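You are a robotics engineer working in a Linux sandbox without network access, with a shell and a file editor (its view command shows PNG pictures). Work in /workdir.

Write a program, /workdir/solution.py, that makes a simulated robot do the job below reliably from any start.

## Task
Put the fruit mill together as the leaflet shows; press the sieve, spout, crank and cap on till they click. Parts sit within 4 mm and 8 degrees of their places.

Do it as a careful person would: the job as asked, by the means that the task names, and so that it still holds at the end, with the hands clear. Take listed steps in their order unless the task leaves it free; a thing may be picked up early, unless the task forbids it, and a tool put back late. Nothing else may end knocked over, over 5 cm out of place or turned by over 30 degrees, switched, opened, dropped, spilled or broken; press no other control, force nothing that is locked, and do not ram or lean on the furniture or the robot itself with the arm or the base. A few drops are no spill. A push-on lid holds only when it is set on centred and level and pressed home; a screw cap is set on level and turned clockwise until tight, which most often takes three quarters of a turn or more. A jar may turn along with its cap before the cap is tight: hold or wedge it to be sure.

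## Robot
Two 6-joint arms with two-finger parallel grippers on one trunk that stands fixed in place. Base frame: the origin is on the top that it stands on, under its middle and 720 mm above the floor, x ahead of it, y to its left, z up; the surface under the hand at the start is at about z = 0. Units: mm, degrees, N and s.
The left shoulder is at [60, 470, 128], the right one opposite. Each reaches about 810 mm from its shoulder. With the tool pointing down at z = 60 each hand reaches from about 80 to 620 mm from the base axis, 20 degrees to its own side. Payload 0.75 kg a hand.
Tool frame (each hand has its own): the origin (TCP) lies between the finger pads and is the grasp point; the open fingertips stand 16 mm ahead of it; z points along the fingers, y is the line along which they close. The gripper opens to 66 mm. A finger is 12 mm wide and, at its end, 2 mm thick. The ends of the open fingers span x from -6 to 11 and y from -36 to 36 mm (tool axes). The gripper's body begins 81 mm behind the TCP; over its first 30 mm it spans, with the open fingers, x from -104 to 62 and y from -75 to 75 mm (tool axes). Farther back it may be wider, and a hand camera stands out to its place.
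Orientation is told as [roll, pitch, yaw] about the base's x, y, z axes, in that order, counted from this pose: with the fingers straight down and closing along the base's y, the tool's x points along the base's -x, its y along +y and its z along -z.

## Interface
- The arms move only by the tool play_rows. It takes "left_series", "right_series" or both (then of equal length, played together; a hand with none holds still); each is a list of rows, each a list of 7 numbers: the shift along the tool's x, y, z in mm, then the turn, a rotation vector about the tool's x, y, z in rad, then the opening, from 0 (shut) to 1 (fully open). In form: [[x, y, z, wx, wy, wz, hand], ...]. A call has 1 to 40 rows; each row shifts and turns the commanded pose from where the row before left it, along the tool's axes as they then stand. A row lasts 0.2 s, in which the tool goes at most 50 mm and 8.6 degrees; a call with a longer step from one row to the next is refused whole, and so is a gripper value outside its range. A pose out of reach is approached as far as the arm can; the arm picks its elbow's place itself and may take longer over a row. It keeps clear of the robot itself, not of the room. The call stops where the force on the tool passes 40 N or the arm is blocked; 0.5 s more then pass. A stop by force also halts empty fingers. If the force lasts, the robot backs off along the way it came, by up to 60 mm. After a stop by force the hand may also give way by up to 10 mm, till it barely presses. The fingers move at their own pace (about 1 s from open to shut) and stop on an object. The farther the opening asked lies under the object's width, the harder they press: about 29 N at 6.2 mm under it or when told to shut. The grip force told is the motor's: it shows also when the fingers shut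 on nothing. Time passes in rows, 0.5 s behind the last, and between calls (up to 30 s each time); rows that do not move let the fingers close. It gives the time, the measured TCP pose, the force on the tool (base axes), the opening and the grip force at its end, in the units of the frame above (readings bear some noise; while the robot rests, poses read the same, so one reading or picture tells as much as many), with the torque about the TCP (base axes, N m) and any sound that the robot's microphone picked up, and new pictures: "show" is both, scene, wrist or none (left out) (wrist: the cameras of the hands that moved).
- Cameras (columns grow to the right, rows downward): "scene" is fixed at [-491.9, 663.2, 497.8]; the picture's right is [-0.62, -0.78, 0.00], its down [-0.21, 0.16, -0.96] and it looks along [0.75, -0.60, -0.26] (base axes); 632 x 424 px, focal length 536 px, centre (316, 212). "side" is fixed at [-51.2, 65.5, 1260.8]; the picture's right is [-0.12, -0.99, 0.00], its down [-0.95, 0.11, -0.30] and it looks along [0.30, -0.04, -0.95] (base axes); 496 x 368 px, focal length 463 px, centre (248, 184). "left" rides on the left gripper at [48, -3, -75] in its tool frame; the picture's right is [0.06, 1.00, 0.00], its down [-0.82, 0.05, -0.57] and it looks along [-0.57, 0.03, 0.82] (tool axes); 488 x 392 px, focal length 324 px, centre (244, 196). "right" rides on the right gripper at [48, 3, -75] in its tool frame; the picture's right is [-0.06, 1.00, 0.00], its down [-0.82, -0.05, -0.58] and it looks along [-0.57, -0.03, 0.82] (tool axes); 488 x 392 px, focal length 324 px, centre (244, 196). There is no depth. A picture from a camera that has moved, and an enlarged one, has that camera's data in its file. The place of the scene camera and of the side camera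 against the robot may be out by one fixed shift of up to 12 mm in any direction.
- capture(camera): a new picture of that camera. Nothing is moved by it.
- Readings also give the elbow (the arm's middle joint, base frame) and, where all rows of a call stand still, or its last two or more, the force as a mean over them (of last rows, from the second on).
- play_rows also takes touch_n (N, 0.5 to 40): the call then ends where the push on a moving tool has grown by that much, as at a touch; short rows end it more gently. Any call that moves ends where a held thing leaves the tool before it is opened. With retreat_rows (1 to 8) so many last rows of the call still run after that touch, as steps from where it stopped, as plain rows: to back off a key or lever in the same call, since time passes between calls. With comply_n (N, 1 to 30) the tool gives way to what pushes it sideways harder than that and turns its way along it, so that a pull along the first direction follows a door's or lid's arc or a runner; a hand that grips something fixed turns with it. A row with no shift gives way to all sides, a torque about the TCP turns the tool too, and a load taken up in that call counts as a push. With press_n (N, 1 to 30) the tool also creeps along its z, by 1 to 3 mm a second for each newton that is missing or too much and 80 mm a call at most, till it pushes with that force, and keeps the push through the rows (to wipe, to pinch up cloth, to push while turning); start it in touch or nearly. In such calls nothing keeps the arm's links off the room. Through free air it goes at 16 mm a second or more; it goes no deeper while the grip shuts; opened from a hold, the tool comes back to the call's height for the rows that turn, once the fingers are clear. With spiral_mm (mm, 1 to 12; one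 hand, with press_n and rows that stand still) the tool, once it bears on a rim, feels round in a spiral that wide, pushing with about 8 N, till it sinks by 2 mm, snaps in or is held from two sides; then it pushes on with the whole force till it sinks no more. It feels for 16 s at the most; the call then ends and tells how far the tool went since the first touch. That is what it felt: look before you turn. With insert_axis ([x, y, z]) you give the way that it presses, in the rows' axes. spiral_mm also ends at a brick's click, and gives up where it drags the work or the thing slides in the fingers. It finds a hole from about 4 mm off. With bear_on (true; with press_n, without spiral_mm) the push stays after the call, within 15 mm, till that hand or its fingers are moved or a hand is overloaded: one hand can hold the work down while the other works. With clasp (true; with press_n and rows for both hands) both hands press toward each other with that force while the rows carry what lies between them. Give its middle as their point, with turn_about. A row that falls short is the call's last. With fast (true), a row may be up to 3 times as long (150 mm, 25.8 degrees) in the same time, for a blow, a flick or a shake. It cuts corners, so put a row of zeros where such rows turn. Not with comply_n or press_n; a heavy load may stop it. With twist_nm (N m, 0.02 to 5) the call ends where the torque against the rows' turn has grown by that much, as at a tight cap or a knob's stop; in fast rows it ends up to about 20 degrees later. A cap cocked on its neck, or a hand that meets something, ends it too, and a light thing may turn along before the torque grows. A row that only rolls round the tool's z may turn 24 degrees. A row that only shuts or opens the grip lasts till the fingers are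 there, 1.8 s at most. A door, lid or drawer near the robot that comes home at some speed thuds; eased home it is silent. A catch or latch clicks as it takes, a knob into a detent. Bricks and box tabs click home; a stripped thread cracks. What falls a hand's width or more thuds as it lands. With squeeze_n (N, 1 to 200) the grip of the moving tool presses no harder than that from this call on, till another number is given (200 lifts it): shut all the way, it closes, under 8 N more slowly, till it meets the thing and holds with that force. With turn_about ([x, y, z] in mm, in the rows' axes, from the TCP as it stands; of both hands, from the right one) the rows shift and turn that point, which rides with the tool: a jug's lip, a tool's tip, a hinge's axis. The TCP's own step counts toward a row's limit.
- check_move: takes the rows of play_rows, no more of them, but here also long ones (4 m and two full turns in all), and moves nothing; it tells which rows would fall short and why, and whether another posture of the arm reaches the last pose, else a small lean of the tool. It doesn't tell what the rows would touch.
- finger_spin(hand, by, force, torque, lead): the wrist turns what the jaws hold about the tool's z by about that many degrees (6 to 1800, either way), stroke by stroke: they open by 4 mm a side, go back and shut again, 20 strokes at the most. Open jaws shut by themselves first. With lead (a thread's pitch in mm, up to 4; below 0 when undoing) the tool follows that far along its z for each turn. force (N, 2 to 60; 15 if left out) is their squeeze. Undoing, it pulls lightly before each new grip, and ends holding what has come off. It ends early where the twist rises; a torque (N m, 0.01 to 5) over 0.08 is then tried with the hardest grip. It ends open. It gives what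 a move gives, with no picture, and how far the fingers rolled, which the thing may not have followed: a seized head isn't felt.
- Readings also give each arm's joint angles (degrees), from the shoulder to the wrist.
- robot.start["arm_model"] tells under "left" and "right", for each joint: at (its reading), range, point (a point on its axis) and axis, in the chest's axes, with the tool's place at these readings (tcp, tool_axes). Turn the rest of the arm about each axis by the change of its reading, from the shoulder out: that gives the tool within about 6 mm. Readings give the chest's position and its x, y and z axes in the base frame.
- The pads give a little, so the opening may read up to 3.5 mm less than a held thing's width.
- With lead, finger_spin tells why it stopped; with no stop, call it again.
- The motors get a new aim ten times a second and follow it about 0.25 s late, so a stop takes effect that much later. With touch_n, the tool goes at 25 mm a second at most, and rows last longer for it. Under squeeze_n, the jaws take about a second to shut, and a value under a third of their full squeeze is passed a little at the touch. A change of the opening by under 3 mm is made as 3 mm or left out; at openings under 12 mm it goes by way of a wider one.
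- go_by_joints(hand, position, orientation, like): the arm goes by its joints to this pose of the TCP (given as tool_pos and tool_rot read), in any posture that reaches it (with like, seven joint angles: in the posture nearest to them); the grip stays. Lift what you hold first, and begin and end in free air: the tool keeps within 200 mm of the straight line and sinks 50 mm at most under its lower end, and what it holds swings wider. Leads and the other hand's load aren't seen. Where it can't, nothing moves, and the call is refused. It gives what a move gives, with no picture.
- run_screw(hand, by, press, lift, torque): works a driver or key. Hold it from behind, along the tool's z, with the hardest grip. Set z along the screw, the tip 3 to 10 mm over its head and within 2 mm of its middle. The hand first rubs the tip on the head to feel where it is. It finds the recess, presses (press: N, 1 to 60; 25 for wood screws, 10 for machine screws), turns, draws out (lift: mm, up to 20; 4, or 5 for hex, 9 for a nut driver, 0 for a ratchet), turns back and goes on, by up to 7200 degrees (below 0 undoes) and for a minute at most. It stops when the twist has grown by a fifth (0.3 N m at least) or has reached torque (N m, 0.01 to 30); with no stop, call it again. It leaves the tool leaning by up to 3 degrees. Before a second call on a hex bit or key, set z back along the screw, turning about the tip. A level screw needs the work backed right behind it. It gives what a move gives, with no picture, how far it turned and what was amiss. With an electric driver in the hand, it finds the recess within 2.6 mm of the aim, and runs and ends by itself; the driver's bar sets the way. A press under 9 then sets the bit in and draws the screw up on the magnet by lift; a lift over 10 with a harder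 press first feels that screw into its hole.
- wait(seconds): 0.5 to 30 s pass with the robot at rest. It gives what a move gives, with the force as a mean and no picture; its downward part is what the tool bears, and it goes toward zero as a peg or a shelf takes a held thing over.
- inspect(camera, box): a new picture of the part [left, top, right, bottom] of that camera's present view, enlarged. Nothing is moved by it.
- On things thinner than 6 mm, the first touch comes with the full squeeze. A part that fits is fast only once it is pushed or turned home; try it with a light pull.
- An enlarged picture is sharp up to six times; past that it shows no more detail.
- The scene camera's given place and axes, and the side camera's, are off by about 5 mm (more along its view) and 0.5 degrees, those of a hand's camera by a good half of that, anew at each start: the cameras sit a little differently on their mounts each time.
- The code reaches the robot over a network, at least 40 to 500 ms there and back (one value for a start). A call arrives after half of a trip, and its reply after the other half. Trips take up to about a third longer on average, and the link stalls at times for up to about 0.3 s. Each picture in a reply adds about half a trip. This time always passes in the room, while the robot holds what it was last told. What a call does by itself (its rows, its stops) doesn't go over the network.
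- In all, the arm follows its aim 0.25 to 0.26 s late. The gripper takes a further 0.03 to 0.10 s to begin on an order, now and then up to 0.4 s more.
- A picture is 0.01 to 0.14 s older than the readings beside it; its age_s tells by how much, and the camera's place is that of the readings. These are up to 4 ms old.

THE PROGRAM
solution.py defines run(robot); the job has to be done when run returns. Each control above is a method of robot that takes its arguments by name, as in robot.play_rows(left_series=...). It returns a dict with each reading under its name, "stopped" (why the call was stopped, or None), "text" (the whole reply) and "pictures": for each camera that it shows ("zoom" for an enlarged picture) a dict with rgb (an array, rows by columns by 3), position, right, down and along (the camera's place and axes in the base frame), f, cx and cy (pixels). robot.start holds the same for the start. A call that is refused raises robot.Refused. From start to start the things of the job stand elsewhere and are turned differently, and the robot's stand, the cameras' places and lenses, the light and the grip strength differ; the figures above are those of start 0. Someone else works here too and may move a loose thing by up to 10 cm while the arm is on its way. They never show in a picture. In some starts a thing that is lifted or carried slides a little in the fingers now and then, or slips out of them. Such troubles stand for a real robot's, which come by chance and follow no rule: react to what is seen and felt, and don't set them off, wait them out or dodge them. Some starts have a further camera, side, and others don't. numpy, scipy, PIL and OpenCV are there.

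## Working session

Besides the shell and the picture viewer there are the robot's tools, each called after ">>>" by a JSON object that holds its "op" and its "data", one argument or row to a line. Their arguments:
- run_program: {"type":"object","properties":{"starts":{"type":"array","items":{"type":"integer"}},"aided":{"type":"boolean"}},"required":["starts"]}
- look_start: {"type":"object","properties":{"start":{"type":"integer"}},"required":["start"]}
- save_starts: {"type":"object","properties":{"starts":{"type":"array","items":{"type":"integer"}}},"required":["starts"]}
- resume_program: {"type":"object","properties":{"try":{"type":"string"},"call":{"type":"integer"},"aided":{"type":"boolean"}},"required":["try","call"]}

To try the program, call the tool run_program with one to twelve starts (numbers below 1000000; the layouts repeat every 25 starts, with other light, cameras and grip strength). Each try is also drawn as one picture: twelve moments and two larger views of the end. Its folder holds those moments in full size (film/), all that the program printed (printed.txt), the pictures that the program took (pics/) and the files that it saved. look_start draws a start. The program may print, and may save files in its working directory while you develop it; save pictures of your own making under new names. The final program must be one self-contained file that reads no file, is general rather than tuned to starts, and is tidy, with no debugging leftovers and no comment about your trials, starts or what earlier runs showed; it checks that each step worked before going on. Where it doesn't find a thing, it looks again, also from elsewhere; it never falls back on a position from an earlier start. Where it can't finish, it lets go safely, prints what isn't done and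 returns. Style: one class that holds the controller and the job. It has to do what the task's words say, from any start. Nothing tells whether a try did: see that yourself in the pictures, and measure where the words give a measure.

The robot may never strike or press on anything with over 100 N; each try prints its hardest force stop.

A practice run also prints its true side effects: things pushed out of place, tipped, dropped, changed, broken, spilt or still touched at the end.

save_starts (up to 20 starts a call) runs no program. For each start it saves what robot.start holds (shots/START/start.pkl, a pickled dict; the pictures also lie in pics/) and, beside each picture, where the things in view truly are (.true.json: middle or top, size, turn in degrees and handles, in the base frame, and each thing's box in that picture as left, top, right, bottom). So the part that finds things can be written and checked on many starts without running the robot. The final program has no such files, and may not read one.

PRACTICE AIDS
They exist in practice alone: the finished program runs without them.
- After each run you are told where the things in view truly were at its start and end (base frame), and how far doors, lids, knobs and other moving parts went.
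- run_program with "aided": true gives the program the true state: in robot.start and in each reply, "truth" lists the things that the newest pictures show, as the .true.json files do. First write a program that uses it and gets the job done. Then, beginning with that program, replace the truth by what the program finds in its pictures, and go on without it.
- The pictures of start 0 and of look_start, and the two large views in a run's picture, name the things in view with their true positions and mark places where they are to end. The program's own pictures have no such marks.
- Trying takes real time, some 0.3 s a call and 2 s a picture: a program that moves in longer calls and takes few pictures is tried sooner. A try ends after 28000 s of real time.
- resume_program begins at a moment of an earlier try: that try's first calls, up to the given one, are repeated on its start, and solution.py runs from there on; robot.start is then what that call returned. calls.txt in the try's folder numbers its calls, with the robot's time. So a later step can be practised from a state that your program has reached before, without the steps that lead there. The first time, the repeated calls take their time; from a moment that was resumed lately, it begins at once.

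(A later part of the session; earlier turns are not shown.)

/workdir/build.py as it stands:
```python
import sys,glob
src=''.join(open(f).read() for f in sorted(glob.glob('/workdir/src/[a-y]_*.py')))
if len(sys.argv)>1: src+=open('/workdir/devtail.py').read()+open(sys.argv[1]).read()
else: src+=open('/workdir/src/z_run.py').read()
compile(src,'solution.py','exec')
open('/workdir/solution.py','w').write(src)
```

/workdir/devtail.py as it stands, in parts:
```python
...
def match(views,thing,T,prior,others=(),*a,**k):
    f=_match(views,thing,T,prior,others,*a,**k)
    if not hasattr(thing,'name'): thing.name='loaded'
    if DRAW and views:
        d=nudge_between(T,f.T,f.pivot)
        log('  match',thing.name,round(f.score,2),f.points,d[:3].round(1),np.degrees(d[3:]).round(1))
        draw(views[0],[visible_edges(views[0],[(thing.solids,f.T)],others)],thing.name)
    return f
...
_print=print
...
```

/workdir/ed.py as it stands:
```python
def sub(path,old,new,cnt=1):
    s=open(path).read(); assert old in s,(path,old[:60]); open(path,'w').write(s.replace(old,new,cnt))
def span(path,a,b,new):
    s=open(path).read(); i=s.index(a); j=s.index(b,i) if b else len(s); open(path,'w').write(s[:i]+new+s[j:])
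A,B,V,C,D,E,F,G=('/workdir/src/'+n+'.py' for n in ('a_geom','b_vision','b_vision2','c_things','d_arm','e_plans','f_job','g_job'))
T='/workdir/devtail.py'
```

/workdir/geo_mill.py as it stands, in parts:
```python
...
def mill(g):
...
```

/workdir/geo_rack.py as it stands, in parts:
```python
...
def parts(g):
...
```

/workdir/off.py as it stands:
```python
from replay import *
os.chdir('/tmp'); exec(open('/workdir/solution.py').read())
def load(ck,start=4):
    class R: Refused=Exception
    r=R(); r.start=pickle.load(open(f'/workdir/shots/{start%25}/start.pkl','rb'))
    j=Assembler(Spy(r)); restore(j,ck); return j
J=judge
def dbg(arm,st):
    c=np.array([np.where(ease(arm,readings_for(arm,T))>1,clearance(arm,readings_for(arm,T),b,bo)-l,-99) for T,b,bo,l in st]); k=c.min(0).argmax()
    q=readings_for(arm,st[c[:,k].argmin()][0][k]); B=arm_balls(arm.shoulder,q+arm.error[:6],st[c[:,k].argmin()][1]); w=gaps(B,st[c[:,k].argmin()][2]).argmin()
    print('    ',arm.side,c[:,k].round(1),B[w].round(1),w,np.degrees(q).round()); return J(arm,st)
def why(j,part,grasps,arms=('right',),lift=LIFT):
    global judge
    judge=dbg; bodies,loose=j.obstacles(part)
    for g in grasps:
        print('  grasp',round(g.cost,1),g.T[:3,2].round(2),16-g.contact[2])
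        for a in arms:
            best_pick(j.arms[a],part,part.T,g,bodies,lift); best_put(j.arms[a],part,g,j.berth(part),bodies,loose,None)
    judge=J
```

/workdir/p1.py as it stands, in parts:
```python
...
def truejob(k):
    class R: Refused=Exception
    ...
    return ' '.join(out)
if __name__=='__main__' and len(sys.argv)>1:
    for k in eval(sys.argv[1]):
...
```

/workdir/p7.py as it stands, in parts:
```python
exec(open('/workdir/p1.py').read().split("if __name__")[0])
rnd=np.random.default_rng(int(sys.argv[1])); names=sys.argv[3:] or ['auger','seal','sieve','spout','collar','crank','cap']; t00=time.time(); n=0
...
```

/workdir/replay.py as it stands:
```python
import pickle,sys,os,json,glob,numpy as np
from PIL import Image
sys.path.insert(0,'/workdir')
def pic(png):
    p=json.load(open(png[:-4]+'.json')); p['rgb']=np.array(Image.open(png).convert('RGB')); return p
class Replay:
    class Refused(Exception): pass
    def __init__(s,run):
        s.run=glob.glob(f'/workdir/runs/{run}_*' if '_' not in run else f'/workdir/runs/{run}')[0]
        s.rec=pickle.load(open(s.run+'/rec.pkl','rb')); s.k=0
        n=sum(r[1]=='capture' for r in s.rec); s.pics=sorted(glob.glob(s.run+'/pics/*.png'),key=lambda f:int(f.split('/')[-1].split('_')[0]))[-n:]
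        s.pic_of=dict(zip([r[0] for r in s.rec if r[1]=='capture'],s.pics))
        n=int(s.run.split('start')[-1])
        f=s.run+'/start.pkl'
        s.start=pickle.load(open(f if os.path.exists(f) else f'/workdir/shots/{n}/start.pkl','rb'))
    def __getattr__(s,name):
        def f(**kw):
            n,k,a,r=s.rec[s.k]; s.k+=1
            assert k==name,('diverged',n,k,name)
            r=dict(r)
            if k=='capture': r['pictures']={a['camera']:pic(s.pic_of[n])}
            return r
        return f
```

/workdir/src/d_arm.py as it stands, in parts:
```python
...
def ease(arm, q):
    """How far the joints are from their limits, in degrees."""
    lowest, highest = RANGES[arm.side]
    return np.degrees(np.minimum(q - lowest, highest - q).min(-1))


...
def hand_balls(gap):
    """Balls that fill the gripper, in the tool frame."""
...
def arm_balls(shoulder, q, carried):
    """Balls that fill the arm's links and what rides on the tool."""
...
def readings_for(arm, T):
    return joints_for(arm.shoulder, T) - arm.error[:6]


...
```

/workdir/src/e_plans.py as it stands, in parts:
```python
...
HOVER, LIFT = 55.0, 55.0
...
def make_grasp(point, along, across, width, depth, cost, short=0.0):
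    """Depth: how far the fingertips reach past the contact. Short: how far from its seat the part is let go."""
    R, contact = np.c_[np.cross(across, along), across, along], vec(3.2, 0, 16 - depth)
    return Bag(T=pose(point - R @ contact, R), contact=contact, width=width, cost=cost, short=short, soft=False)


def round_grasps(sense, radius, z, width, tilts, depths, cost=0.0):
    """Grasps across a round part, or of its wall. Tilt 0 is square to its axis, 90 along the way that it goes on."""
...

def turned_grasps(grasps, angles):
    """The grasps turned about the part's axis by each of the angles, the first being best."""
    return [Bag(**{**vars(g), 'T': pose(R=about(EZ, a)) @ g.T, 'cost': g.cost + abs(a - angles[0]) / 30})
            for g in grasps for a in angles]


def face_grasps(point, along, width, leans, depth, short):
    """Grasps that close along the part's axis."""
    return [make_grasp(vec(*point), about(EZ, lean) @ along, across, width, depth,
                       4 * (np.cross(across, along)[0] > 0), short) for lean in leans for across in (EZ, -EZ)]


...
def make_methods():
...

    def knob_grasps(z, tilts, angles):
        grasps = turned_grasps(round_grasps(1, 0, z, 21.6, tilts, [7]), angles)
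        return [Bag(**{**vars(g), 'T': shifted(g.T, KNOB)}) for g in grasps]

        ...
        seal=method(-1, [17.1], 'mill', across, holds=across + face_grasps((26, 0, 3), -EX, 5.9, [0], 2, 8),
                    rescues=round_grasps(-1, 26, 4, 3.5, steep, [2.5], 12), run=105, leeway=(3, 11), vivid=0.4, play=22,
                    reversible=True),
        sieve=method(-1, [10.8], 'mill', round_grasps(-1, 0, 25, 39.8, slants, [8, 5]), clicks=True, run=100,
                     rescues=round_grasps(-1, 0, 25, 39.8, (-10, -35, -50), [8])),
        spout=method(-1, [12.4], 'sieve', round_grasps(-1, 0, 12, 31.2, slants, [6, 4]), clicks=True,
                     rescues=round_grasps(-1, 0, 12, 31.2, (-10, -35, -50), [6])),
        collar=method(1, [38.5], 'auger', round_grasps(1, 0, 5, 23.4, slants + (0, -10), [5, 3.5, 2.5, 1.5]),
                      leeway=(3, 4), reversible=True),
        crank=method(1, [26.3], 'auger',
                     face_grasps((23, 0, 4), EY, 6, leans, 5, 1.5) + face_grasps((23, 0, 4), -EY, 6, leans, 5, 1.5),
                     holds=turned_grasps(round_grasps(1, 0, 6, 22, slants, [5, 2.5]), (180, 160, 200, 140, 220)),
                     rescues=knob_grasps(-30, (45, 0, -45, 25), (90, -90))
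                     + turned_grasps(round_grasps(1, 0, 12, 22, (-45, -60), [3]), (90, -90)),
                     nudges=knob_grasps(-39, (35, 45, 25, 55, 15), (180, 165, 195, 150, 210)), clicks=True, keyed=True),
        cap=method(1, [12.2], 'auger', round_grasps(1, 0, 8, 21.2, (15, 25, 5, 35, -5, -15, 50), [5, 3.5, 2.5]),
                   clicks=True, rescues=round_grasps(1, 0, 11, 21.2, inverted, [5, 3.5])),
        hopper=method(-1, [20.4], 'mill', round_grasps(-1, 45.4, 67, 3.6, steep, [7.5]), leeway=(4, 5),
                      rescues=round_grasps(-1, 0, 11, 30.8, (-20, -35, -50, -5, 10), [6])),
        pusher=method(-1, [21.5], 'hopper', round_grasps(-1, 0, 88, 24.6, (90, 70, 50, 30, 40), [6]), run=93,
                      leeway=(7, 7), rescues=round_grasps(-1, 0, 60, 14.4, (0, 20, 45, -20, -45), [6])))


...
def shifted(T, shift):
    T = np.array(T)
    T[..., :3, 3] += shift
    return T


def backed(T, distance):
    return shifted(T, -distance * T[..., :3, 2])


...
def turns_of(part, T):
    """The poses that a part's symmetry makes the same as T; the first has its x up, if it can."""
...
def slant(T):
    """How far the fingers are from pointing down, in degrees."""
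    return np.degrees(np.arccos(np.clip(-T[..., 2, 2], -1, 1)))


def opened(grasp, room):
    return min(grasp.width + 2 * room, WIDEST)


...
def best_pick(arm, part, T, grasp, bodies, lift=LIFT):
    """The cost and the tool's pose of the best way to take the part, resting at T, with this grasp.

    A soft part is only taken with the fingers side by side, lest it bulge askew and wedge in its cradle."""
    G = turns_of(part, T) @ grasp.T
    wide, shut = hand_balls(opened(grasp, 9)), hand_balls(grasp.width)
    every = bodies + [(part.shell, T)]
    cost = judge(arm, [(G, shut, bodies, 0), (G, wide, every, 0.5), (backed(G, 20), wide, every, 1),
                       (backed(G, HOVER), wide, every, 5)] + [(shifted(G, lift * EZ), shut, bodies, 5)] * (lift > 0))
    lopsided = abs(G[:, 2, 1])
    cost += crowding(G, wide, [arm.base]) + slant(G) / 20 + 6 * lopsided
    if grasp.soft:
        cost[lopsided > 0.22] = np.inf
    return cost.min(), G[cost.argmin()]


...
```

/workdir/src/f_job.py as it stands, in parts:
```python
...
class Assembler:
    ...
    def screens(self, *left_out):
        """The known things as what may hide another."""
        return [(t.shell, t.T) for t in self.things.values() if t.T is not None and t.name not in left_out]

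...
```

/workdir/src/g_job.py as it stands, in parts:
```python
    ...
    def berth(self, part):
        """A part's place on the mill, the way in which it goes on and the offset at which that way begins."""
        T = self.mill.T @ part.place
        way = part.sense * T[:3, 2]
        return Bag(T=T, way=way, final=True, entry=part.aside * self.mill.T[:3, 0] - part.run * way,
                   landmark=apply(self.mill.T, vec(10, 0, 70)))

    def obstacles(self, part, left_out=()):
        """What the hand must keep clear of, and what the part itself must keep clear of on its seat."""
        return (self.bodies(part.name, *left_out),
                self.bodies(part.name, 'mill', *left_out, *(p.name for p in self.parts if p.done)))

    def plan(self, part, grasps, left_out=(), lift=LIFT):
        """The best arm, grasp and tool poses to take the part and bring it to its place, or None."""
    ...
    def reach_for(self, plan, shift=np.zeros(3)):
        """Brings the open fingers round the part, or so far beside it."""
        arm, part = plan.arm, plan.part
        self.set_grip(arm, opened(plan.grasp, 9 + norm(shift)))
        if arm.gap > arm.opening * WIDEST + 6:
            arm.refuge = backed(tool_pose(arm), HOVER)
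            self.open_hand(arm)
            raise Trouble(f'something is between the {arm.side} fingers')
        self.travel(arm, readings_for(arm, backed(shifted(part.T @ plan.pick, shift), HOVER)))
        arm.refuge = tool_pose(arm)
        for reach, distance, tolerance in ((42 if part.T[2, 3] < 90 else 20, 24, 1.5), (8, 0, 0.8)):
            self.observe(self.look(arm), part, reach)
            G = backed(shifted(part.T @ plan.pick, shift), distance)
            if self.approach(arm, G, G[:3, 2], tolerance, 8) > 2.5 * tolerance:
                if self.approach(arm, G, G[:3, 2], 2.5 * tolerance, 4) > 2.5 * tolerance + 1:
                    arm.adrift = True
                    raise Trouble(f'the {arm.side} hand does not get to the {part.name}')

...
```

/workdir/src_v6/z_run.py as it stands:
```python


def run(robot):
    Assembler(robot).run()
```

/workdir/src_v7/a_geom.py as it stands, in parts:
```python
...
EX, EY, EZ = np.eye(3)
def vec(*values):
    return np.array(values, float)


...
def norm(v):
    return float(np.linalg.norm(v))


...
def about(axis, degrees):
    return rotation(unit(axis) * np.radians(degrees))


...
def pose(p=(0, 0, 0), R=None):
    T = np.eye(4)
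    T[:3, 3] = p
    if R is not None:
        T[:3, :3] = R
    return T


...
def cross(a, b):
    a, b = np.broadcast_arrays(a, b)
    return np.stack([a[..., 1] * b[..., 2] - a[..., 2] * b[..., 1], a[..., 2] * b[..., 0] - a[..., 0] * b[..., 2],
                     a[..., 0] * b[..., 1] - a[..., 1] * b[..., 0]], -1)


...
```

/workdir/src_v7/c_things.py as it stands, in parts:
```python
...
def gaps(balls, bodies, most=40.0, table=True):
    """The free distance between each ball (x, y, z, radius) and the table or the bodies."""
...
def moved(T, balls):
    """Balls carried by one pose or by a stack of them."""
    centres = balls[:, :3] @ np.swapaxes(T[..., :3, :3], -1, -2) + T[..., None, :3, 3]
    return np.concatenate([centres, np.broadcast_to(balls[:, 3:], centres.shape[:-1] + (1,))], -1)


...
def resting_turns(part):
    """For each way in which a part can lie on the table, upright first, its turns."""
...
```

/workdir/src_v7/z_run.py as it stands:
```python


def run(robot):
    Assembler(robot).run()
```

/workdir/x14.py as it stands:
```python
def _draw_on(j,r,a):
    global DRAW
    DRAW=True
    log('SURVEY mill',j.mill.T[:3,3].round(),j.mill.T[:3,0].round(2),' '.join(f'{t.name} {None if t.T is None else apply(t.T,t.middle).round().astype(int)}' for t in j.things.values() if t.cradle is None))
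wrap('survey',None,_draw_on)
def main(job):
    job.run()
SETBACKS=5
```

```bash
cd /workdir; cp -r src src_v8; python3 - <<'EOF'
from ed import *
sub(E,'''def face_grasps(point, along, width, leans, depth, short):''','''def face_grasps(point, along, width, leans, depth, short=0.0, cost=0.0):''')
sub(E,'''                       4 * (np.cross(across, along)[0] > 0), short) for lean in leans for across in (EZ, -EZ)]''','''                       cost + 4 * (np.cross(across, along)[0] > 0), short) for lean in leans for across in (EZ, -EZ)]''')
sub(E,'''                      leeway=(3, 4), reversible=True),''','''                      rescues=face_grasps((8, 0, 6.1), -EX, 12.2, [0], 4, cost=20), leeway=(3, 4), reversible=True),''')
sub(E,'''                   clicks=True, rescues=round_grasps(1, 0, 11, 21.2, inverted, [5, 3.5])),''','''                   clicks=True, rescues=round_grasps(1, 0, 11, 21.2, inverted, [5, 3.5])
                   + face_grasps((7, 0, 8.9), -EX, 17.8, [0], 4, cost=20)),''')
EOF
python3 build.py x14.py; cat > p8.py <<'EOF'
exec(open('/workdir/p1.py').read().split("if __name__")[0])
def setup(line):
    m=re.match(r'NONE (\w+) (\d+) \[(.*?)\] way (\d+) \[(.*?)\]',line); name,k,w=m[1],int(m[2]),int(m[4]); j=truejob(k); part=j.things[name]
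    for p in j.parts[:[p.name for p in j.parts].index(name)]: p.T=j.berth(p).T; p.done=True
    z=np.array(m[5].split(),float); R=max(resting_turns(part)[w],key=lambda R:R[:,2]@z); spot=np.array(m[3].split(),float)+j.mill.T[:3,3]
    part.T=pose(spot-EZ*(part.corners@R[2]).min()-vec(1,1,0)*(R@part.middle),R); return j,part
lines=[l for f in('a0','a1') for l in open(f'/workdir/{f}.out') if l.startswith('NONE') and l.split()[1] in sys.argv[1:]]
for l in lines:
    j,part=setup(l); j.margin=1; bodies,loose=j.obstacles(part)
    m=lambda a,gs: ' '.join('%.0f'%best_pick(a,part,part.T,g,bodies)[0] for g in gs).replace('inf ','-').replace('inf','-')
    n=lambda a,gs: sum(np.isfinite(best_pick(a,part,part.T,g,bodies)[0]) for g in gs)
    _print(l[5:50].strip(),'room',gaps(moved(part.T,part.balls),j.screens(part.name,'rack','mill')+[(j.rack.shell[1:],j.rack.T),(j.mill.shell[1:],j.mill.T)],60,False).min().round(),*[f'| {a.side[0]} {n(a,part.grasps)} {m(a,part.rescues)}' for a in j.arms.values()])
EOF
python3 p8.py cap collar crank
```

```text
crank 21 [102 191   7] way 1 [ 0.6 -0.2  0.8] room 17.0 | r 0 ------------------------ | l 0 ------------------------
crank 2 [-33 174   7] way 3 [-0.3  1.   0. ] room 10.0 | r 0 ------------------------ | l 0 ------------------------
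cap 4 [-19  92   7] way 1 [-0.9 -0.5  0. ] 19 room 9.0 | r 0 -------------8 | l 0 --------------
collar 4 [ 26 275   7] way 0 [-1.  0.  0.] 47 room 5.0 | r 0 2 2 | l 0 1 0
collar 11 [ 71 175   7] way 0 [ 0.3 -1.   0. room 12.0 | r 0 5 3 | l 0 0 0
crank 21 [ 36 163   7] way 2 [0.9 0.5 0. ] 5s room 2.0 | r 0 ------------------------ | l 0 ------------------------
cap 1 [35 82  0] way 0 [0. 0. 1.] 18s room 24.0 | r 0 -------------- | l 0 --------------
collar 9 [ 72 120   7] way 0 [ 0.9 -0.5  0. ] room 9.0 | r 0 -2 | l 0 --
crank 21 [ 65 211   7] way 2 [0.5 0.9 0. ] 5s room 2.0 | r 0 ------------------------ | l 0 ------------------------
cap 23 [ 39 109   7] way 1 [0.5 0.9 0. ] 8s room 4.0 | r 0 ------------3 3 | l 0 --------------
collar 17 [-27 208   7] way 0 [ 1.  -0.3  0. room 3.0 | r 0 -2 | l 0 0 0
crank 22 [ 39 136   7] way 2 [0.5 0.9 0. ] 5s room 2.0 | r 0 ------------------------ | l 0 ------------------------
collar 4 [-60 117   7] way 0 [-1.  -0.3  0. ] room 2.0 | r 0 1 - | l 0 --
crank 11 [-18 128   7] way 0 [ 0.1 -0.6  0.8] room 14.0 | r 0 ------------------------ | l 0 ------------------------
crank 10 [ 73 146   7] way 2 [0.7 0.7 0. ] 12 room 7.0 | r 0 ------------------------ | l 3 ------------------------
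crank 2 [-57 119   7] way 1 [-0.2 -0.6  0.8] room 1.0 | r 0 ------------------------ | l 0 ------------------------
cap 19 [-2 81  7] way 1 [ 0.5 -0.9  0. ] 19s room 6.0 | r 0 -------------- | l 0 --------------
collar 12 [-88 141   7] way 0 [-0.3 -1.   0. room 14.0 | r 0 1 1 | l 0 1 1
collar 10 [ 17 220   7] way 0 [-1.  0.  0.] 2 room 9.0 | r 0 7 - | l 0 1 0
crank 23 [  6 116   7] way 3 [-1. -0.  0.] 5s room 4.0 | r 0 ------------5 ----------- | l 0 ------------------------
crank 9 [-52  68   0] way 4 [ 0.1 -0.  -1. ] room 25.0 | r 0 ------------------------ | l 0 6 -----------------------
cap 19 [ 55 132   7] way 1 [-0.5 -0.9  0. ] 1 room 9.0 | r 0 ------------1 0 | l 0 --------------
cap 16 [ -7 249   7] way 1 [-0.5 -0.9  0. ] 8 room 5.0 | r 0 -------------- | l 0 ------------0 1
crank 10 [ 40 121   7] way 3 [-1.   0.3  0. ] room 1.0 | r 0 ------------------------ | l 0 ------------------------
cap 6 [ 21 194   7] way 1 [1.  0.3 0. ] 9s room 1.0 | r 0 -------------6 | l 0 ------------1 1
```

```bash
cd /workdir; cat > p9.py <<'EOF'
exec(open('/workdir/p8.py').read().split("for l in lines")[0])
for l in lines:
    j,part=setup(l); j.margin=1; bodies,loose=j.obstacles(part); out=[]
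    names=[t.name for t in j.things.values() if t.T is not None and t.name!=part.name]+['fix']*9
    for g in part.rescues[:16]+part.grasps:
        G=part.T@g.T
        if slant(G)>62: continue
        for a in j.arms.values():
            q=readings_for(a,G)
            if ease(a,q)<1: continue
            B=arm_balls(a.shoulder,q,hand_balls(opened(g,9))); c=[gaps(B,[b],40,False).min() for b in bodies+[(part.shell,part.T)]]+[gaps(B,[]).min()]
            k=np.argmin(c); out.append((round(c[k],1),a.side[0],g.width,round(slant(G)),'floor' if k==len(c)-1 else 'self' if k==len(c)-2 else names[k]))
    _print(l[5:50].strip(),part.T[2,:3].round(1),*[' '.join(map(str,o))+';' for o in sorted(out)[::-1][:4]])
EOF
python3 p9.py crank
```

```text
crank 21 [102 191   7] way 1 [ 0.6 -0.2  0.8] [ 0.6 -0.2  0.8] -9.5 l 21.6 43 fix; -11.5 l 21.6 43 fix; -28.6 l 6 61 fix; -32.1 l 6 61 fix;
crank 2 [-33 174   7] way 3 [-0.3  1.   0. ] [-0.  1.  0.] -4.7 l 6 30 rack; -4.8 l 6 30 rack; -4.9 l 6 15 rack; -5.1 r 6 15 rack;
crank 21 [ 36 163   7] way 2 [0.9 0.5 0. ] 5s [-0. -1.  0.] -0.0 r 21.6 25 rack; -0.3 r 21.6 25 auger; -2.0 r 21.6 0 rack; -3.0 r 21.6 0 rack;
crank 21 [ 65 211   7] way 2 [0.5 0.9 0. ] 5s [-0. -1.  0.] -0.6 r 21.6 25 rack; -5.5 r 21.6 45 rack; -7.9 r 21.6 45 rack; -8.2 r 21.6 25 auger;
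crank 22 [ 39 136   7] way 2 [0.5 0.9 0. ] 5s [-0. -1.  0.] -2.3 r 21.6 25 rack; -2.9 r 21.6 0 rack; -4.5 r 6 30 rack; -5.7 r 6 30 rack;
crank 11 [-18 128   7] way 0 [ 0.1 -0.6  0.8] [0.6 0.1 0.8] -2.1 r 21.6 59 self; -8.0 r 21.6 59 rack;
crank 10 [ 73 146   7] way 2 [0.7 0.7 0. ] 12 [-0. -1.  0.] 1.7 l 6 30 rack; 1.4 l 6 0 rack; 0.5 l 6 15 rack; -7.2 r 21.6 25 rack;
crank 2 [-57 119   7] way 1 [-0.2 -0.6  0.8] [ 0.6 -0.2  0.8] 0.7 r 21.6 43 rack;
crank 23 [  6 116   7] way 3 [-1. -0.  0.] 5s [-0.  1.  0.] 0.2 r 21.6 25 rack; 0.1 r 21.6 25 rack; -0.7 r 21.6 45 rack; -2.2 r 21.6 45 rack;
crank 9 [-52  68   0] way 4 [ 0.1 -0.  -1. ] [-0.1  0.  -1. ] 9.1 r 21.6 45 self; 9.1 l 21.6 45 self; -6.1 r 21.6 45 mill; -6.8 r 21.6 45 mill;
crank 10 [ 40 121   7] way 3 [-1.   0.3  0. ] [-0.  1.  0.] -3.5 r 21.6 25 rack; -4.3 r 21.6 25 rack; -6.9 r 21.6 45 rack; -6.9 r 6 30 rack;
```

```bash
cd /workdir; python3 - <<'EOF'
from ed import *
sub(E,'''    def knob_grasps(z, tilts, angles):
        grasps = turned_grasps(round_grasps(1, 0, z, 21.6, tilts, [7]), angles)
''','''    def knob_grasps(z, tilts, angles, depth=7, cost=0):
        grasps = turned_grasps(round_grasps(1, 0, z, 21.6, tilts, [depth], cost), angles)
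''')
sub(E,'''                     rescues=knob_grasps(-30, (45, 0, -45, 25), (90, -90))
''','''                     rescues=knob_grasps(-30, (45, 0, -45, 25), (90, -90))
                     + knob_grasps(-42, (0, 45, 80), (90, -90, 0, 180), 4, 12) + knob_grasps(-16, [0], (90, -90), 4, 12)
''')
EOF
python3 build.py x14.py; python3 p8.py crank | cut -c1-170;  (python3 p7.py 3 400 crank cap collar > b0.out 2>&1 & python3 p7.py 4 400 crank cap collar > b1.out 2>&1; wait); cat b0.out b1.out | awk '{c[$2" "$1]++} END{for(k in c) print k,c[k]}' | sort | tr '\n' ';'
```

```text
crank 21 [102 191   7] way 1 [ 0.6 -0.2  0.8] room 17.0 | r 0 ---------------------------------------------------- | l 0 -------------------------------------------------
crank 2 [-33 174   7] way 3 [-0.3  1.   0. ] room 10.0 | r 0 ---------------------------------------------------- | l 0 --------------------------------------------------
crank 21 [ 36 163   7] way 2 [0.9 0.5 0. ] 5s room 2.0 | r 0 -----------------3 ---3 ------------------------------ | l 0 ------------------------------------------------
crank 21 [ 65 211   7] way 2 [0.5 0.9 0. ] 5s room 2.0 | r 0 ---------------------------------------------------- | l 0 --------------------------------------------------
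crank 22 [ 39 136   7] way 2 [0.5 0.9 0. ] 5s room 2.0 | r 0 ---------------------------------------------------- | l 0 --------------------------------------------------
crank 11 [-18 128   7] way 0 [ 0.1 -0.6  0.8] room 14.0 | r 0 ---------------------------------------------------- | l 0 -------------------------------------------------
crank 10 [ 73 146   7] way 2 [0.7 0.7 0. ] 12 room 7.0 | r 0 ---------------------------------------------------- | l 3 --------------------------------------------------
crank 2 [-57 119   7] way 1 [-0.2 -0.6  0.8] room 1.0 | r 0 ---------------------------------------------------- | l 0 ---------------------------------------------------
crank 23 [  6 116   7] way 3 [-1. -0.  0.] 5s room 4.0 | r 0 ------------5 --------------------------------------- | l 0 -------------------------------------------------
crank 9 [-52  68   0] way 4 [ 0.1 -0.  -1. ] room 25.0 | r 0 --------------------------------2 1 2 0 1 1 2 0 ------------ | l 0 6 -----------------------6 ---6 -------6 -
crank 10 [ 40 121   7] way 3 [-1.   0.3  0. ] room 1.0 | r 0 ---------------------------------------------------- | l 0 --------------------------------------------------
cap NONE 4;cap ok 51;collar NONE 4;collar ok 50;crank NONE 20;crank ok 36;
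```

```bash
cd /workdir; python3 - <<'EOF'
from ed import *
sub(E,'''    def knob_grasps(z, tilts, angles, depth=7, cost=0):
        grasps = turned_grasps(round_grasps(1, 0, z, 21.6, tilts, [depth], cost), angles)
''','''    def knob_grasps(z, tilts, angles, depth=7):
        grasps = turned_grasps(round_grasps(1, 0, z, 21.6, tilts, [depth]), angles)
''')
sub(E,'''def face_grasps(point, along, width, leans, depth, short=0.0, cost=0.0):''','''def face_grasps(point, along, width, leans, depth, short=0.0):''')
sub(E,'''                       cost + 4 * (np.cross(across, along)[0] > 0), short) for lean in leans for across in (EZ, -EZ)]''','''                       4 * (np.cross(across, along)[0] > 0), short) for lean in leans for across in (EZ, -EZ)]''')
sub(E,'''    return Bag(T=pose(point - R @ contact, R), contact=contact, width=width, cost=cost, short=short, soft=False)
''','''    return Bag(T=pose(point - R @ contact, R), contact=contact, width=width, cost=cost, short=short, soft=False, room=9)
''')
sub(E,'''def turned_grasps(''','''def narrow_grasps(grasps):
    """Last resorts for a part that lies among others: the fingers are opened only a little."""
    return [Bag(**{**vars(g), 'room': 3.5, 'cost': g.cost + 20}) for g in grasps]


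def turned_grasps(''')
sub(E,'''    wide, shut = hand_balls(opened(grasp, 9)), hand_balls(grasp.width)''','''    wide, shut = hand_balls(opened(grasp, grasp.room)), hand_balls(grasp.width)''')
sub(G,'''opened(plan.grasp, 9 + norm(shift))''','''opened(plan.grasp, plan.grasp.room + norm(shift))''')
sub(E,'''                      rescues=face_grasps((8, 0, 6.1), -EX, 12.2, [0], 4, cost=20), leeway=(3, 4), reversible=True),''','''                      rescues=narrow_grasps(face_grasps((8, 0, 6.1), -EX, 12.2, [0], 4)
                                            + round_grasps(1, 0, 6, 23.4, (0, 90), [3])),
                      leeway=(3, 4), reversible=True),''')
sub(E,'''                   + face_grasps((7, 0, 8.9), -EX, 17.8, [0], 4, cost=20)),''','''                   + narrow_grasps(face_grasps((7, 0, 8.9), -EX, 17.8, [0], 4)
                                   + round_grasps(1, 0, 9, 21.2, (0, 90, -90), [3]))),''')
sub(E,'''                     + knob_grasps(-42, (0, 45, 80), (90, -90, 0, 180), 4, 12) + knob_grasps(-16, [0], (90, -90), 4, 12)
''','''                     + narrow_grasps([g for z in (-42, -28, -14) for g in knob_grasps(z, (0, 45, 80), (90, -90), 4)]
                                     + turned_grasps(round_grasps(1, 0, 7, 22, (0, 45, -45), [4]), (90, -90, 180)))
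''')
EOF
python3 build.py x14.py; awk 'length>120' src/*.py; (python3 p7.py 3 400 crank crank cap collar > b0.out 2>&1 & python3 p7.py 4 400 crank crank cap collar > b1.out 2>&1; wait); cat b0.out b1.out | awk '{c[$2" "$1]++} END{for(k in c) print k,c[k]}' | sort | tr '\n' ';'; echo; grep -h "^NONE crank" b0.out b1.out | awk '{print $(NF)}' | tr '\n' ' '; grep -h "^NONE crank" b0.out b1.out | grep -o "way ." | sort | uniq -c
```

```text
cap NONE 4;cap ok 27;collar NONE 2;collar ok 28;crank NONE 27;crank ok 37;
16s 14s 9s 16s 8s 8s 8s 8s 13s 16s 16s 8s 11s 16s 17s 8s 8s 8s 16s 16s 8s 10s 8s 8s 8s 8s 42s       5 way 0
     13 way 1
      2 way 2
      1 way 3
      6 way 4
```

```bash
cd /workdir; (timeout 570 python3 p1.py "range(0,25,2)" > a0.out 2>&1 & timeout 570 python3 p1.py "range(1,25,2)" > a1.out 2>&1; wait); sort -n a0.out a1.out | sed 's/\[.*\]//' | tr '\n' '|'
```

```text
0  colL10 cap13 hop1 pus1|1  hop7>110,-160 capL11 hop3 pus5|2  colL10 cap13 hop1 pus1|3  colL10 capL15 hop1 pus1|4  colL10 cap15 hop1 pus1|5  col11>250,-214 cap12 hop1 pus10|6  sea9 cra10 capL10 hop1 pus1|7  hop4>150,-120 cup14 capL10 hop1 pus1|8  capL10 hop8 pus1|9  colL10 capL15 hop8 pus1|10  sea9 cra9 capL11 hop4 pus5|11  cra10 capL10 hop1 pus1|12  capL10 hop4 pus9|13  cra10 capL10 hop1 pus1|14  cra10 capL10 hop4 pus1|15  hop4>290,-440 seal:NONE cra14 capL11 hop1 pus13>186,-238(6s) pus10|16  hop4>210,-260 colL10 cap14 hop1 pus1|17  capL10 hop1 pus1|18  pus4>230,-460 col13 hop1 pus1|19  pus4>210,-300 colL10 cap14 hop4 pus1|20  capL10 hop1 pus1|21  colL10 capL15 hop8 pus1|22  col10>250,-214 hop1 pus1|23  col9 hop1 pus1|24  cup11 hop4>110,-260 cra10 capL10 hop1 pus1|
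```

```bash
cd /workdir; for f in runs/0[3-6]*/log.txt; do n=${f##*start}; n=${n%%/*}; k=$((n%25)); if [ $k = 15 ] || [ $k = 10 ] || [ $k = 6 ]; then awk -v t="$k ${f:5:13}" '/seal: (right|left)/{if(!s)d=$0; s=1} s&&/grip 0 ->/{print t,$5,$6,substr(d,index(d,"cost"),75); exit}' $f; fi; done | sort -n; cat > t59.py <<'EOF'
exec(open('/workdir/off.py').read())
j=load('/workdir/runs/065_start240/ck_auger.pkl',15); seal=j.things['seal']; bodies,loose=j.obstacles(seal); _print(seal.T[:3,3])
a=j.arms['right']
for g in seal.grasps:
    G=turns_of(seal,seal.T)@g.T; q=readings_for(a,G); e=ease(a,q); qh=readings_for(a,backed(G,HOVER)); ql=readings_for(a,shifted(G,LIFT*EZ))
    _print(round(g.cost,1),g.T[2,2].round(2),[(round(np.degrees(np.arcsin(G[k,2,1]))),round(np.degrees(q[k,2])),round(np.degrees(qh[k,2])),round(np.degrees(ql[k,2]))) for k in range(36) if e[k]>-10 and abs(G[k,2,1])<.55 and G[k,2,2]<0])
for flip in (0,1):
    T=seal.T@(pose((0,0,5.9),about(EX,180)) if flip else np.eye(4))
    for j.margin in (14,7):
        bodies,loose=j.obstacles(seal); _print(flip,[round(float(best_pick(j.arms['left'],seal,T,g,bodies)[0]),1) for g in seal.grasps+seal.rescues])
EOF
python3 t59.py
```

```text
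6 039_start106/ 28.5 3.2 cost 9.3 g1.2 w55.6 d4.0 pick z[ 0.1  0.6 -0.8] x[ 0.2 -0.8 -0.6] put z[ 0.
6 041_start106/ 28.8 3.1 cost 9.3 g1.2 w55.6 d4.0 pick z[ 0.1  0.6 -0.8] x[ 0.2 -0.8 -0.6] put z[ 0.
6 042_start106/ 53.4 9.7 cost 5.5 g2.5 w55.6 d4.0 pick z[ 0.   0.2 -1. ] x[-0.1 -1.  -0.2] put z[ 0.
6 045_start106/ 53.4 9.8 cost 5.5 g2.5 w55.6 d4.0 pick z[ 0.   0.2 -1. ] x[-0.1 -1.  -0.2] put z[ 0.
6 055_start206/ 25.4 9.6 cost 9.3 g1.2 w55.6 d4.0 pick z[ 0.1  0.6 -0.8] x[ 0.2 -0.8 -0.6] put z[ 0.
6 064_start231/ 25.2 11.1 cost 9.3 g1.2 w55.6 d4.0 pick z[ 0.1  0.6 -0.8] x[ 0.2 -0.8 -0.6] put z[ 0.
6 068_start256/ 25.5 10.0 cost 9.3 g1.2 w55.6 d4.0 pick z[ 0.1  0.6 -0.8] x[ 0.2 -0.8 -0.6] put z[ 0.
10 046_start110/ 33.3 12.4 cost 8.3 g0.0 w55.6 d4.0 pick z[ 0.3  0.5 -0.8] x[ 0.2 -0.9 -0.5] put z[ 0.
10 057_start210/ 25.1 9.8 cost 8.2 g0.0 w55.6 d4.0 pick z[ 0.3  0.5 -0.8] x[ 0.2 -0.9 -0.5] put z[ 0.
10 064_start235/ 25.7 9.5 cost 8.3 g0.0 w55.6 d4.0 pick z[ 0.3  0.5 -0.8] x[ 0.2 -0.9 -0.5] put z[ 0.
10 069_start260/ 35.6 17.6 cost 8.1 g0.0 w55.6 d4.0 pick z[ 0.3  0.5 -0.8] x[ 0.2 -0.9 -0.5] put z[ 0.
15 043_start115/ 25.1 10.0 cost 15.4 g1.2 w55.6 d4.0 pick z[ 0.4  0.6 -0.7] x[ 0.3 -0.8 -0.6] put z[-0
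15 046_start140/ 25.2 9.5 cost 15.6 g1.2 w55.6 d4.0 pick z[ 0.4  0.6 -0.7] x[ 0.3 -0.8 -0.6] put z[ 0
15 057_start215/ 25.4 9.3 cost 15.6 g1.2 w55.6 d4.0 pick z[ 0.4  0.6 -0.7] x[ 0.3 -0.8 -0.6] put z[-0
15 065_start240/ 25.0 10.6 cost 15.2 g1.2 w55.6 d4.0 pick z[ 0.4  0.6 -0.7] x[ 0.3 -0.8 -0.6] put z[ 0
[413.3  179.39  39.77]
0.0 -0.5 [(0, 12, 12, 12), (-10, 12, 12, 12), (-20, 12, 34, 12), (-30, 20, 48, 12), (30, 12, 12, 12), (20, 12, 12, 12), (10, 12, 12, 12)]
8.0 -0.5 [(0, 12, 12, 12), (10, 12, 12, 12), (20, 12, 38, 12), (30, 28, 51, 12), (-30, 12, 12, 12), (-20, 12, 12, 12), (-10, 12, 12, 12)]
1.2 -0.64 [(0, 12, 27, 12), (-10, 12, 45, 12), (-20, 35, 56, 25), (-30, 45, 64, 40), (30, 12, 12, 12), (20, 12, 12, 12), (10, 12, 12, 12)]
9.2 -0.64 [(0, 12, 32, 12), (10, 22, 48, 12), (20, 38, 58, 31), (30, 47, 66, 43), (-30, 12, 12, 12), (-20, 12, 12, 12), (-10, 12, 12, 12)]
1.2 -0.34 [(0, 12, 12, 12), (-10, 12, 12, 12), (-20, 12, 12, 12), (-30, 12, 12, 12), (30, 12, 12, 12), (20, 12, 12, 12), (10, 12, 12, 12)]
9.2 -0.34 [(0, 12, 12, 12), (10, 12, 12, 12), (20, 12, 12, 12), (30, 12, 12, 12), (-30, 12, 12, 12), (-20, 12, 12, 12), (-10, 12, 12, 12)]
2.5 -0.77 [(0, 29, 52, 13), (-10, 41, 60, 36), (-20, 49, 68, 45), (-30, 55, 74, 53), (20, 12, 18, 12), (10, 12, 40, 12)]
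10.5 -0.77 [(0, 33, 54, 25), (10, 43, 62, 39), (20, 51, 69, 48), (30, 57, 75, 54), (-20, 12, 27, 12), (-10, 12, 43, 12)]
2.5 -0.17 [(0, 12, 12, 12), (-10, 12, 12, 12), (-20, 12, 12, 12), (-30, 12, 12, 12), (30, 12, 12, 12), (20, 12, 12, 12), (10, 12, 12, 12)]
10.5 -0.17 [(0, 12, 12, 12), (10, 12, 12, 12), (20, 12, 12, 12), (30, 12, 12, 12), (-30, 12, 12, 12), (-20, 12, 12, 12), (-10, 12, 12, 12)]
5.0 -0.77 [(0, 31, 53, 21), (-10, 43, 61, 37), (-20, 50, 69, 47), (-30, 56, 74, 54), (20, 12, 22, 12), (10, 12, 41, 12)]
13.0 -0.77 [(0, 35, 55, 28), (10, 45, 63, 40), (20, 52, 70, 49), (30, 58, 75, 55), (-20, 12, 29, 12), (-10, 12, 44, 12)]
6.2 -0.87 [(0, 46, 64, 43), (-10, 52, 70, 50), (-20, 57, 75, 56), (-30, 62, 80, 60), (20, 27, 50, 20), (10, 38, 58, 35)]
6.2 -0.87 [(0, 48, 66, 45), (10, 53, 71, 52), (20, 58, 76, 57), (30, 62, 80, 61), (-20, 31, 52, 28), (-10, 41, 59, 38)]
0 [1.6, 2.0, 3.4, inf, 1.0, 1.0, inf, inf, 0.5, 0.5, inf, inf, inf, inf, inf, inf, inf, inf, inf, inf, 9.0, inf, inf, 10.6]
0 [1.6, 2.0, 3.4, inf, 1.0, 1.0, inf, inf, 0.5, 0.5, inf, inf, inf, inf, inf, inf, inf, inf, inf, inf, 9.0, inf, inf, 10.6]
1 [inf, inf, inf, inf, inf, inf, inf, inf, inf, inf, inf, inf, inf, inf, inf, inf, inf, inf, inf, inf, inf, inf, inf, inf]
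1 [inf, inf, inf, inf, inf, inf, inf, inf, inf, inf, inf, inf, inf, inf, inf, inf, inf, inf, inf, inf, inf, inf, inf, inf]
```

```bash
cd /workdir && grep -n "lopsided" src/*.py && grep -n "def best_pick" -A75 src/e_plans.py
```

```text
src/e_plans.py:259:    lopsided = abs(G[:, 2, 1])
src/e_plans.py:260:    cost += crowding(G, wide, [arm.base]) + slant(G) / 20 + 6 * lopsided
src/e_plans.py:262:        cost[lopsided > 0.22] = np.inf
250:def best_pick(arm, part, T, grasp, bodies, lift=LIFT):
251-    """The cost and the tool's pose of the best way to take the part, resting at T, with this grasp.
252-
253-    A soft part is only taken with the fingers side by side, lest it bulge askew and wedge in its cradle."""
254-    G = turns_of(part, T) @ grasp.T
255-    wide, shut = hand_balls(opened(grasp, grasp.room)), hand_balls(grasp.width)
256-    every = bodies + [(part.shell, T)]
257-    cost = judge(arm, [(G, shut, bodies, 0), (G, wide, every, 0.5), (backed(G, 20), wide, every, 1),
258-                       (backed(G, HOVER), wide, every, 5)] + [(shifted(G, lift * EZ), shut, bodies, 5)] * (lift > 0))
259-    lopsided = abs(G[:, 2, 1])
260-    cost += crowding(G, wide, [arm.base]) + slant(G) / 20 + 6 * lopsided
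261-    if grasp.soft:
262-        cost[lopsided > 0.22] = np.inf
263-    return cost.min(), G[cost.argmin()]
264-
265-
266-def best_put(arm, part, grasp, berth, bodies, loose, start=None):
267-    """The cost and the tool's pose of the best way to carry the part into the berth, or to push it there from start."""
268-    swings = np.arange(-90, 91, 15) if part.keyed and grasp.short else np.zeros(1)
269-    seats = rolled(berth.T, swings) if part.keyed else turns_of(part, berth.T)
270-    S = shifted(seats @ grasp.T, -grasp.short * berth.way)
271-    if start is not None:
272-        k = (S[:, :3, :3] * start[:3, :3]).sum((1, 2)).argmax()
273-        S, swings = S[[k]], swings[[k % len(swings)]]
274-    wide, shut = hand_balls(opened(grasp, 3.5)), hand_balls(grasp.width)
275-    load = np.vstack([shut, moved(inverse(grasp.T), part.balls)])
276-    stations = [(S, shut, bodies, -0.5), (S, wide, bodies, 0), (backed(S, HOVER), wide, bodies, 5)]
277-    if start is None:
278-        stations += [(S, load, loose, -3.5), (shifted(S, -berth.way * part.gates[0]), shut, bodies, 0.5),
279-                     (shifted(S, berth.entry + grasp.short * berth.way), load, bodies, 3)]
280-    cost = judge(arm, stations) + crowding(S, HAND_BODY, bodies)
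281-    cost += slant(S) / 20 + abs(S[:, 2, 1]) * 6 + abs(swings) / 15
282-    if part.clicks and not grasp.short:
283-        cost += np.maximum(drag(arm, S, berth.way) - 8, 0) / 3
284-    camera = S @ arm.mount
285-    cost += 8 * (1 - dots(camera[:, :3, 2], unit(berth.landmark - camera[:, :3, 3])))
286-    return cost.min(), S[cost.argmin()]
287-
288-
289-def parking(T):
290-    """The berth for setting a part down at T."""
291-    return Bag(T=T, way=-EZ, final=False, entry=LIFT * EZ)
292-
293-
294-def vantages(arm, point, distance, bodies):
295-    """Postures from which the hand's camera sees a point from that far, beside the fingers and from different sides."""
296-    T = np.array([pose(R=heading(yaw, tilt)) for yaw in range(0, 360, 15) for tilt in (0, 15, 30, -15)])
297-    T[:, :3, 3] = point - T[:, :3, :3] @ (arm.mount[:3, 3] + distance * vec(-0.34, 0, 0.94))
298-    cost = judge(arm, [(T, hand_balls(WIDEST), bodies, 20)]) + slant(T) / 15
299-    return [readings_for(arm, T[k]) for k in peaks(-cost, T[:, :3, 0], 1.0, 4)]
```

```bash
cd /workdir && cat p1.py && cat build.py && wc -l src/*.py
```

```text
exec(open('/workdir/off.py').read())
L=pickle.load(open('/workdir/layouts.pkl','rb'))
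NM=dict(bowl='pulp bowl',cup='peel cup',auger='auger',seal='mill seal',collar='brass collar',hopper='hopper',pusher='pusher',sieve='cone sieve',spout='peel spout',crank='crank',cap='crank cap')
def truejob(k):
    class R: Refused=Exception
    r=R(); r.start=pickle.load(open(f'/workdir/shots/{k}/start.pkl','rb')); j=Assembler(Spy(r)); d=L[k]
    vs=[make_view(r.start['pictures'][c]) for c in ('scene','side') if c in r.start['pictures']]
    j.mill.T=max((pose((x,y,0),about(EZ,-90)) for x in (305,355,405) for y in (-78,-128,-178,-228,-278)),key=lambda T:sum(match([v],j.mill,T,stiffness(8,1),(),8).score for v in vs))
    j.things['leaflet'].T=pose(j.mill.T[:3,3]+(262,-25,0))
    if 'hopper holder' in d: h=d['hopper holder']; j.things['holder'].T=pose((*h['centre'][:2],0),about(EZ,h['yaw']))
    ps=[p for p in j.parts if p.cradle is not None and NM[p.name] in d and p.name!='crank']
    a=np.array([apply(p.cradle,p.middle)[:2] for p in ps]); b=np.array([d[NM[p.name]]['centre'][:2] for p in ps])
    a0,b0=a-a.mean(0),b-b.mean(0); R_=about(EZ,np.degrees(np.arctan2((a0[:,0]*b0[:,1]-a0[:,1]*b0[:,0]).sum(),(a0*b0).sum())))
    j.rack.T=pose(np.r_[b.mean(0)-R_[:2,:2]@a.mean(0),0],R_)
    for p in j.parts:
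        if p.cradle is not None: p.T=j.rack.T@p.cradle; continue
        t=d[NM[p.name]]; R_=np.eye(3)
        if t['tilt']>5: R_=about(EZ,TILTDIR.get((k,p.name),t['yaw']))@resting_turns(p)[1][0]
        c=np.array(t['centre']); z0=0 if t['tilt']>5 else round(c[2]-p.middle[2])
        p.T=pose(np.r_[(c-R_@p.middle)[:2],z0-(p.corners@R_[2]).min()],R_)
    j.fence_off()
    j.table=ConvexHull(np.vstack([apply(t.T,t.corners if t.place is None else [t.middle]) for t in j.things.values() if t.T is not None]+[a.shoulder+band(50,[0]) for a in j.arms.values()])[:,:2]).equations
    for a in j.arms.values(): a.q=j.lookout(a,HOME)
    return j
TILTDIR={}
def simulate(j,only=None,verbose=False):
    out=[]
    for part in j.parts:
        for n in range(5):
            if only and part.name not in only: part.T=j.berth(part).T; part.done=True; break
            t=time.time()
            try: p=j.next_move(part)
            except Trouble: out.append(f'{part.name}:NONE'); part.T=j.berth(part).T; part.done=True; break
            if verbose: _print(describe(j,part,p),j.margin)
            s=f"{p.part.name[:3]}{'L' if p.arm.side=='left' else ''}{p.cost:.0f}"+(f'm{j.margin}' if j.margin<MARGINS[0] else '')+('' if p.berth.final else f'>{p.berth.T[0,3]:.0f},{p.berth.T[1,3]:.0f}')+(f'({time.time()-t:.0f}s)' if time.time()-t>6 else '')
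            if p.cost>9 or not p.berth.final or j.margin<MARGINS[0] or part.name in('hopper','pusher'): out.append(s)
            p.part.T=p.berth.T
            if p.berth.final: part.done=True; break
    return ' '.join(out)
if __name__=='__main__' and len(sys.argv)>1:
    for k in eval(sys.argv[1]):
        j=truejob(k); _print(k,j.mill.T[:2,3],simulate(j,sys.argv[2:] or None),flush=True)
import sys,glob
src=''.join(open(f).read() for f in sorted(glob.glob('/workdir/src/[a-y]_*.py')))
if len(sys.argv)>1: src+=open('/workdir/devtail.py').read()+open(sys.argv[1]).read()
else: src+=open('/workdir/src/z_run.py').read()
compile(src,'solution.py','exec')
open('/workdir/solution.py','w').write(src)
   249 src/a_geom.py
   208 src/b_vision.py
   189 src/b_vision2.py
   224 src/c_things.py
   202 src/d_arm.py
   299 src/e_plans.py
   333 src/f_job.py
   658 src/g_job.py
     4 src/z_run.py
  2366 total
```

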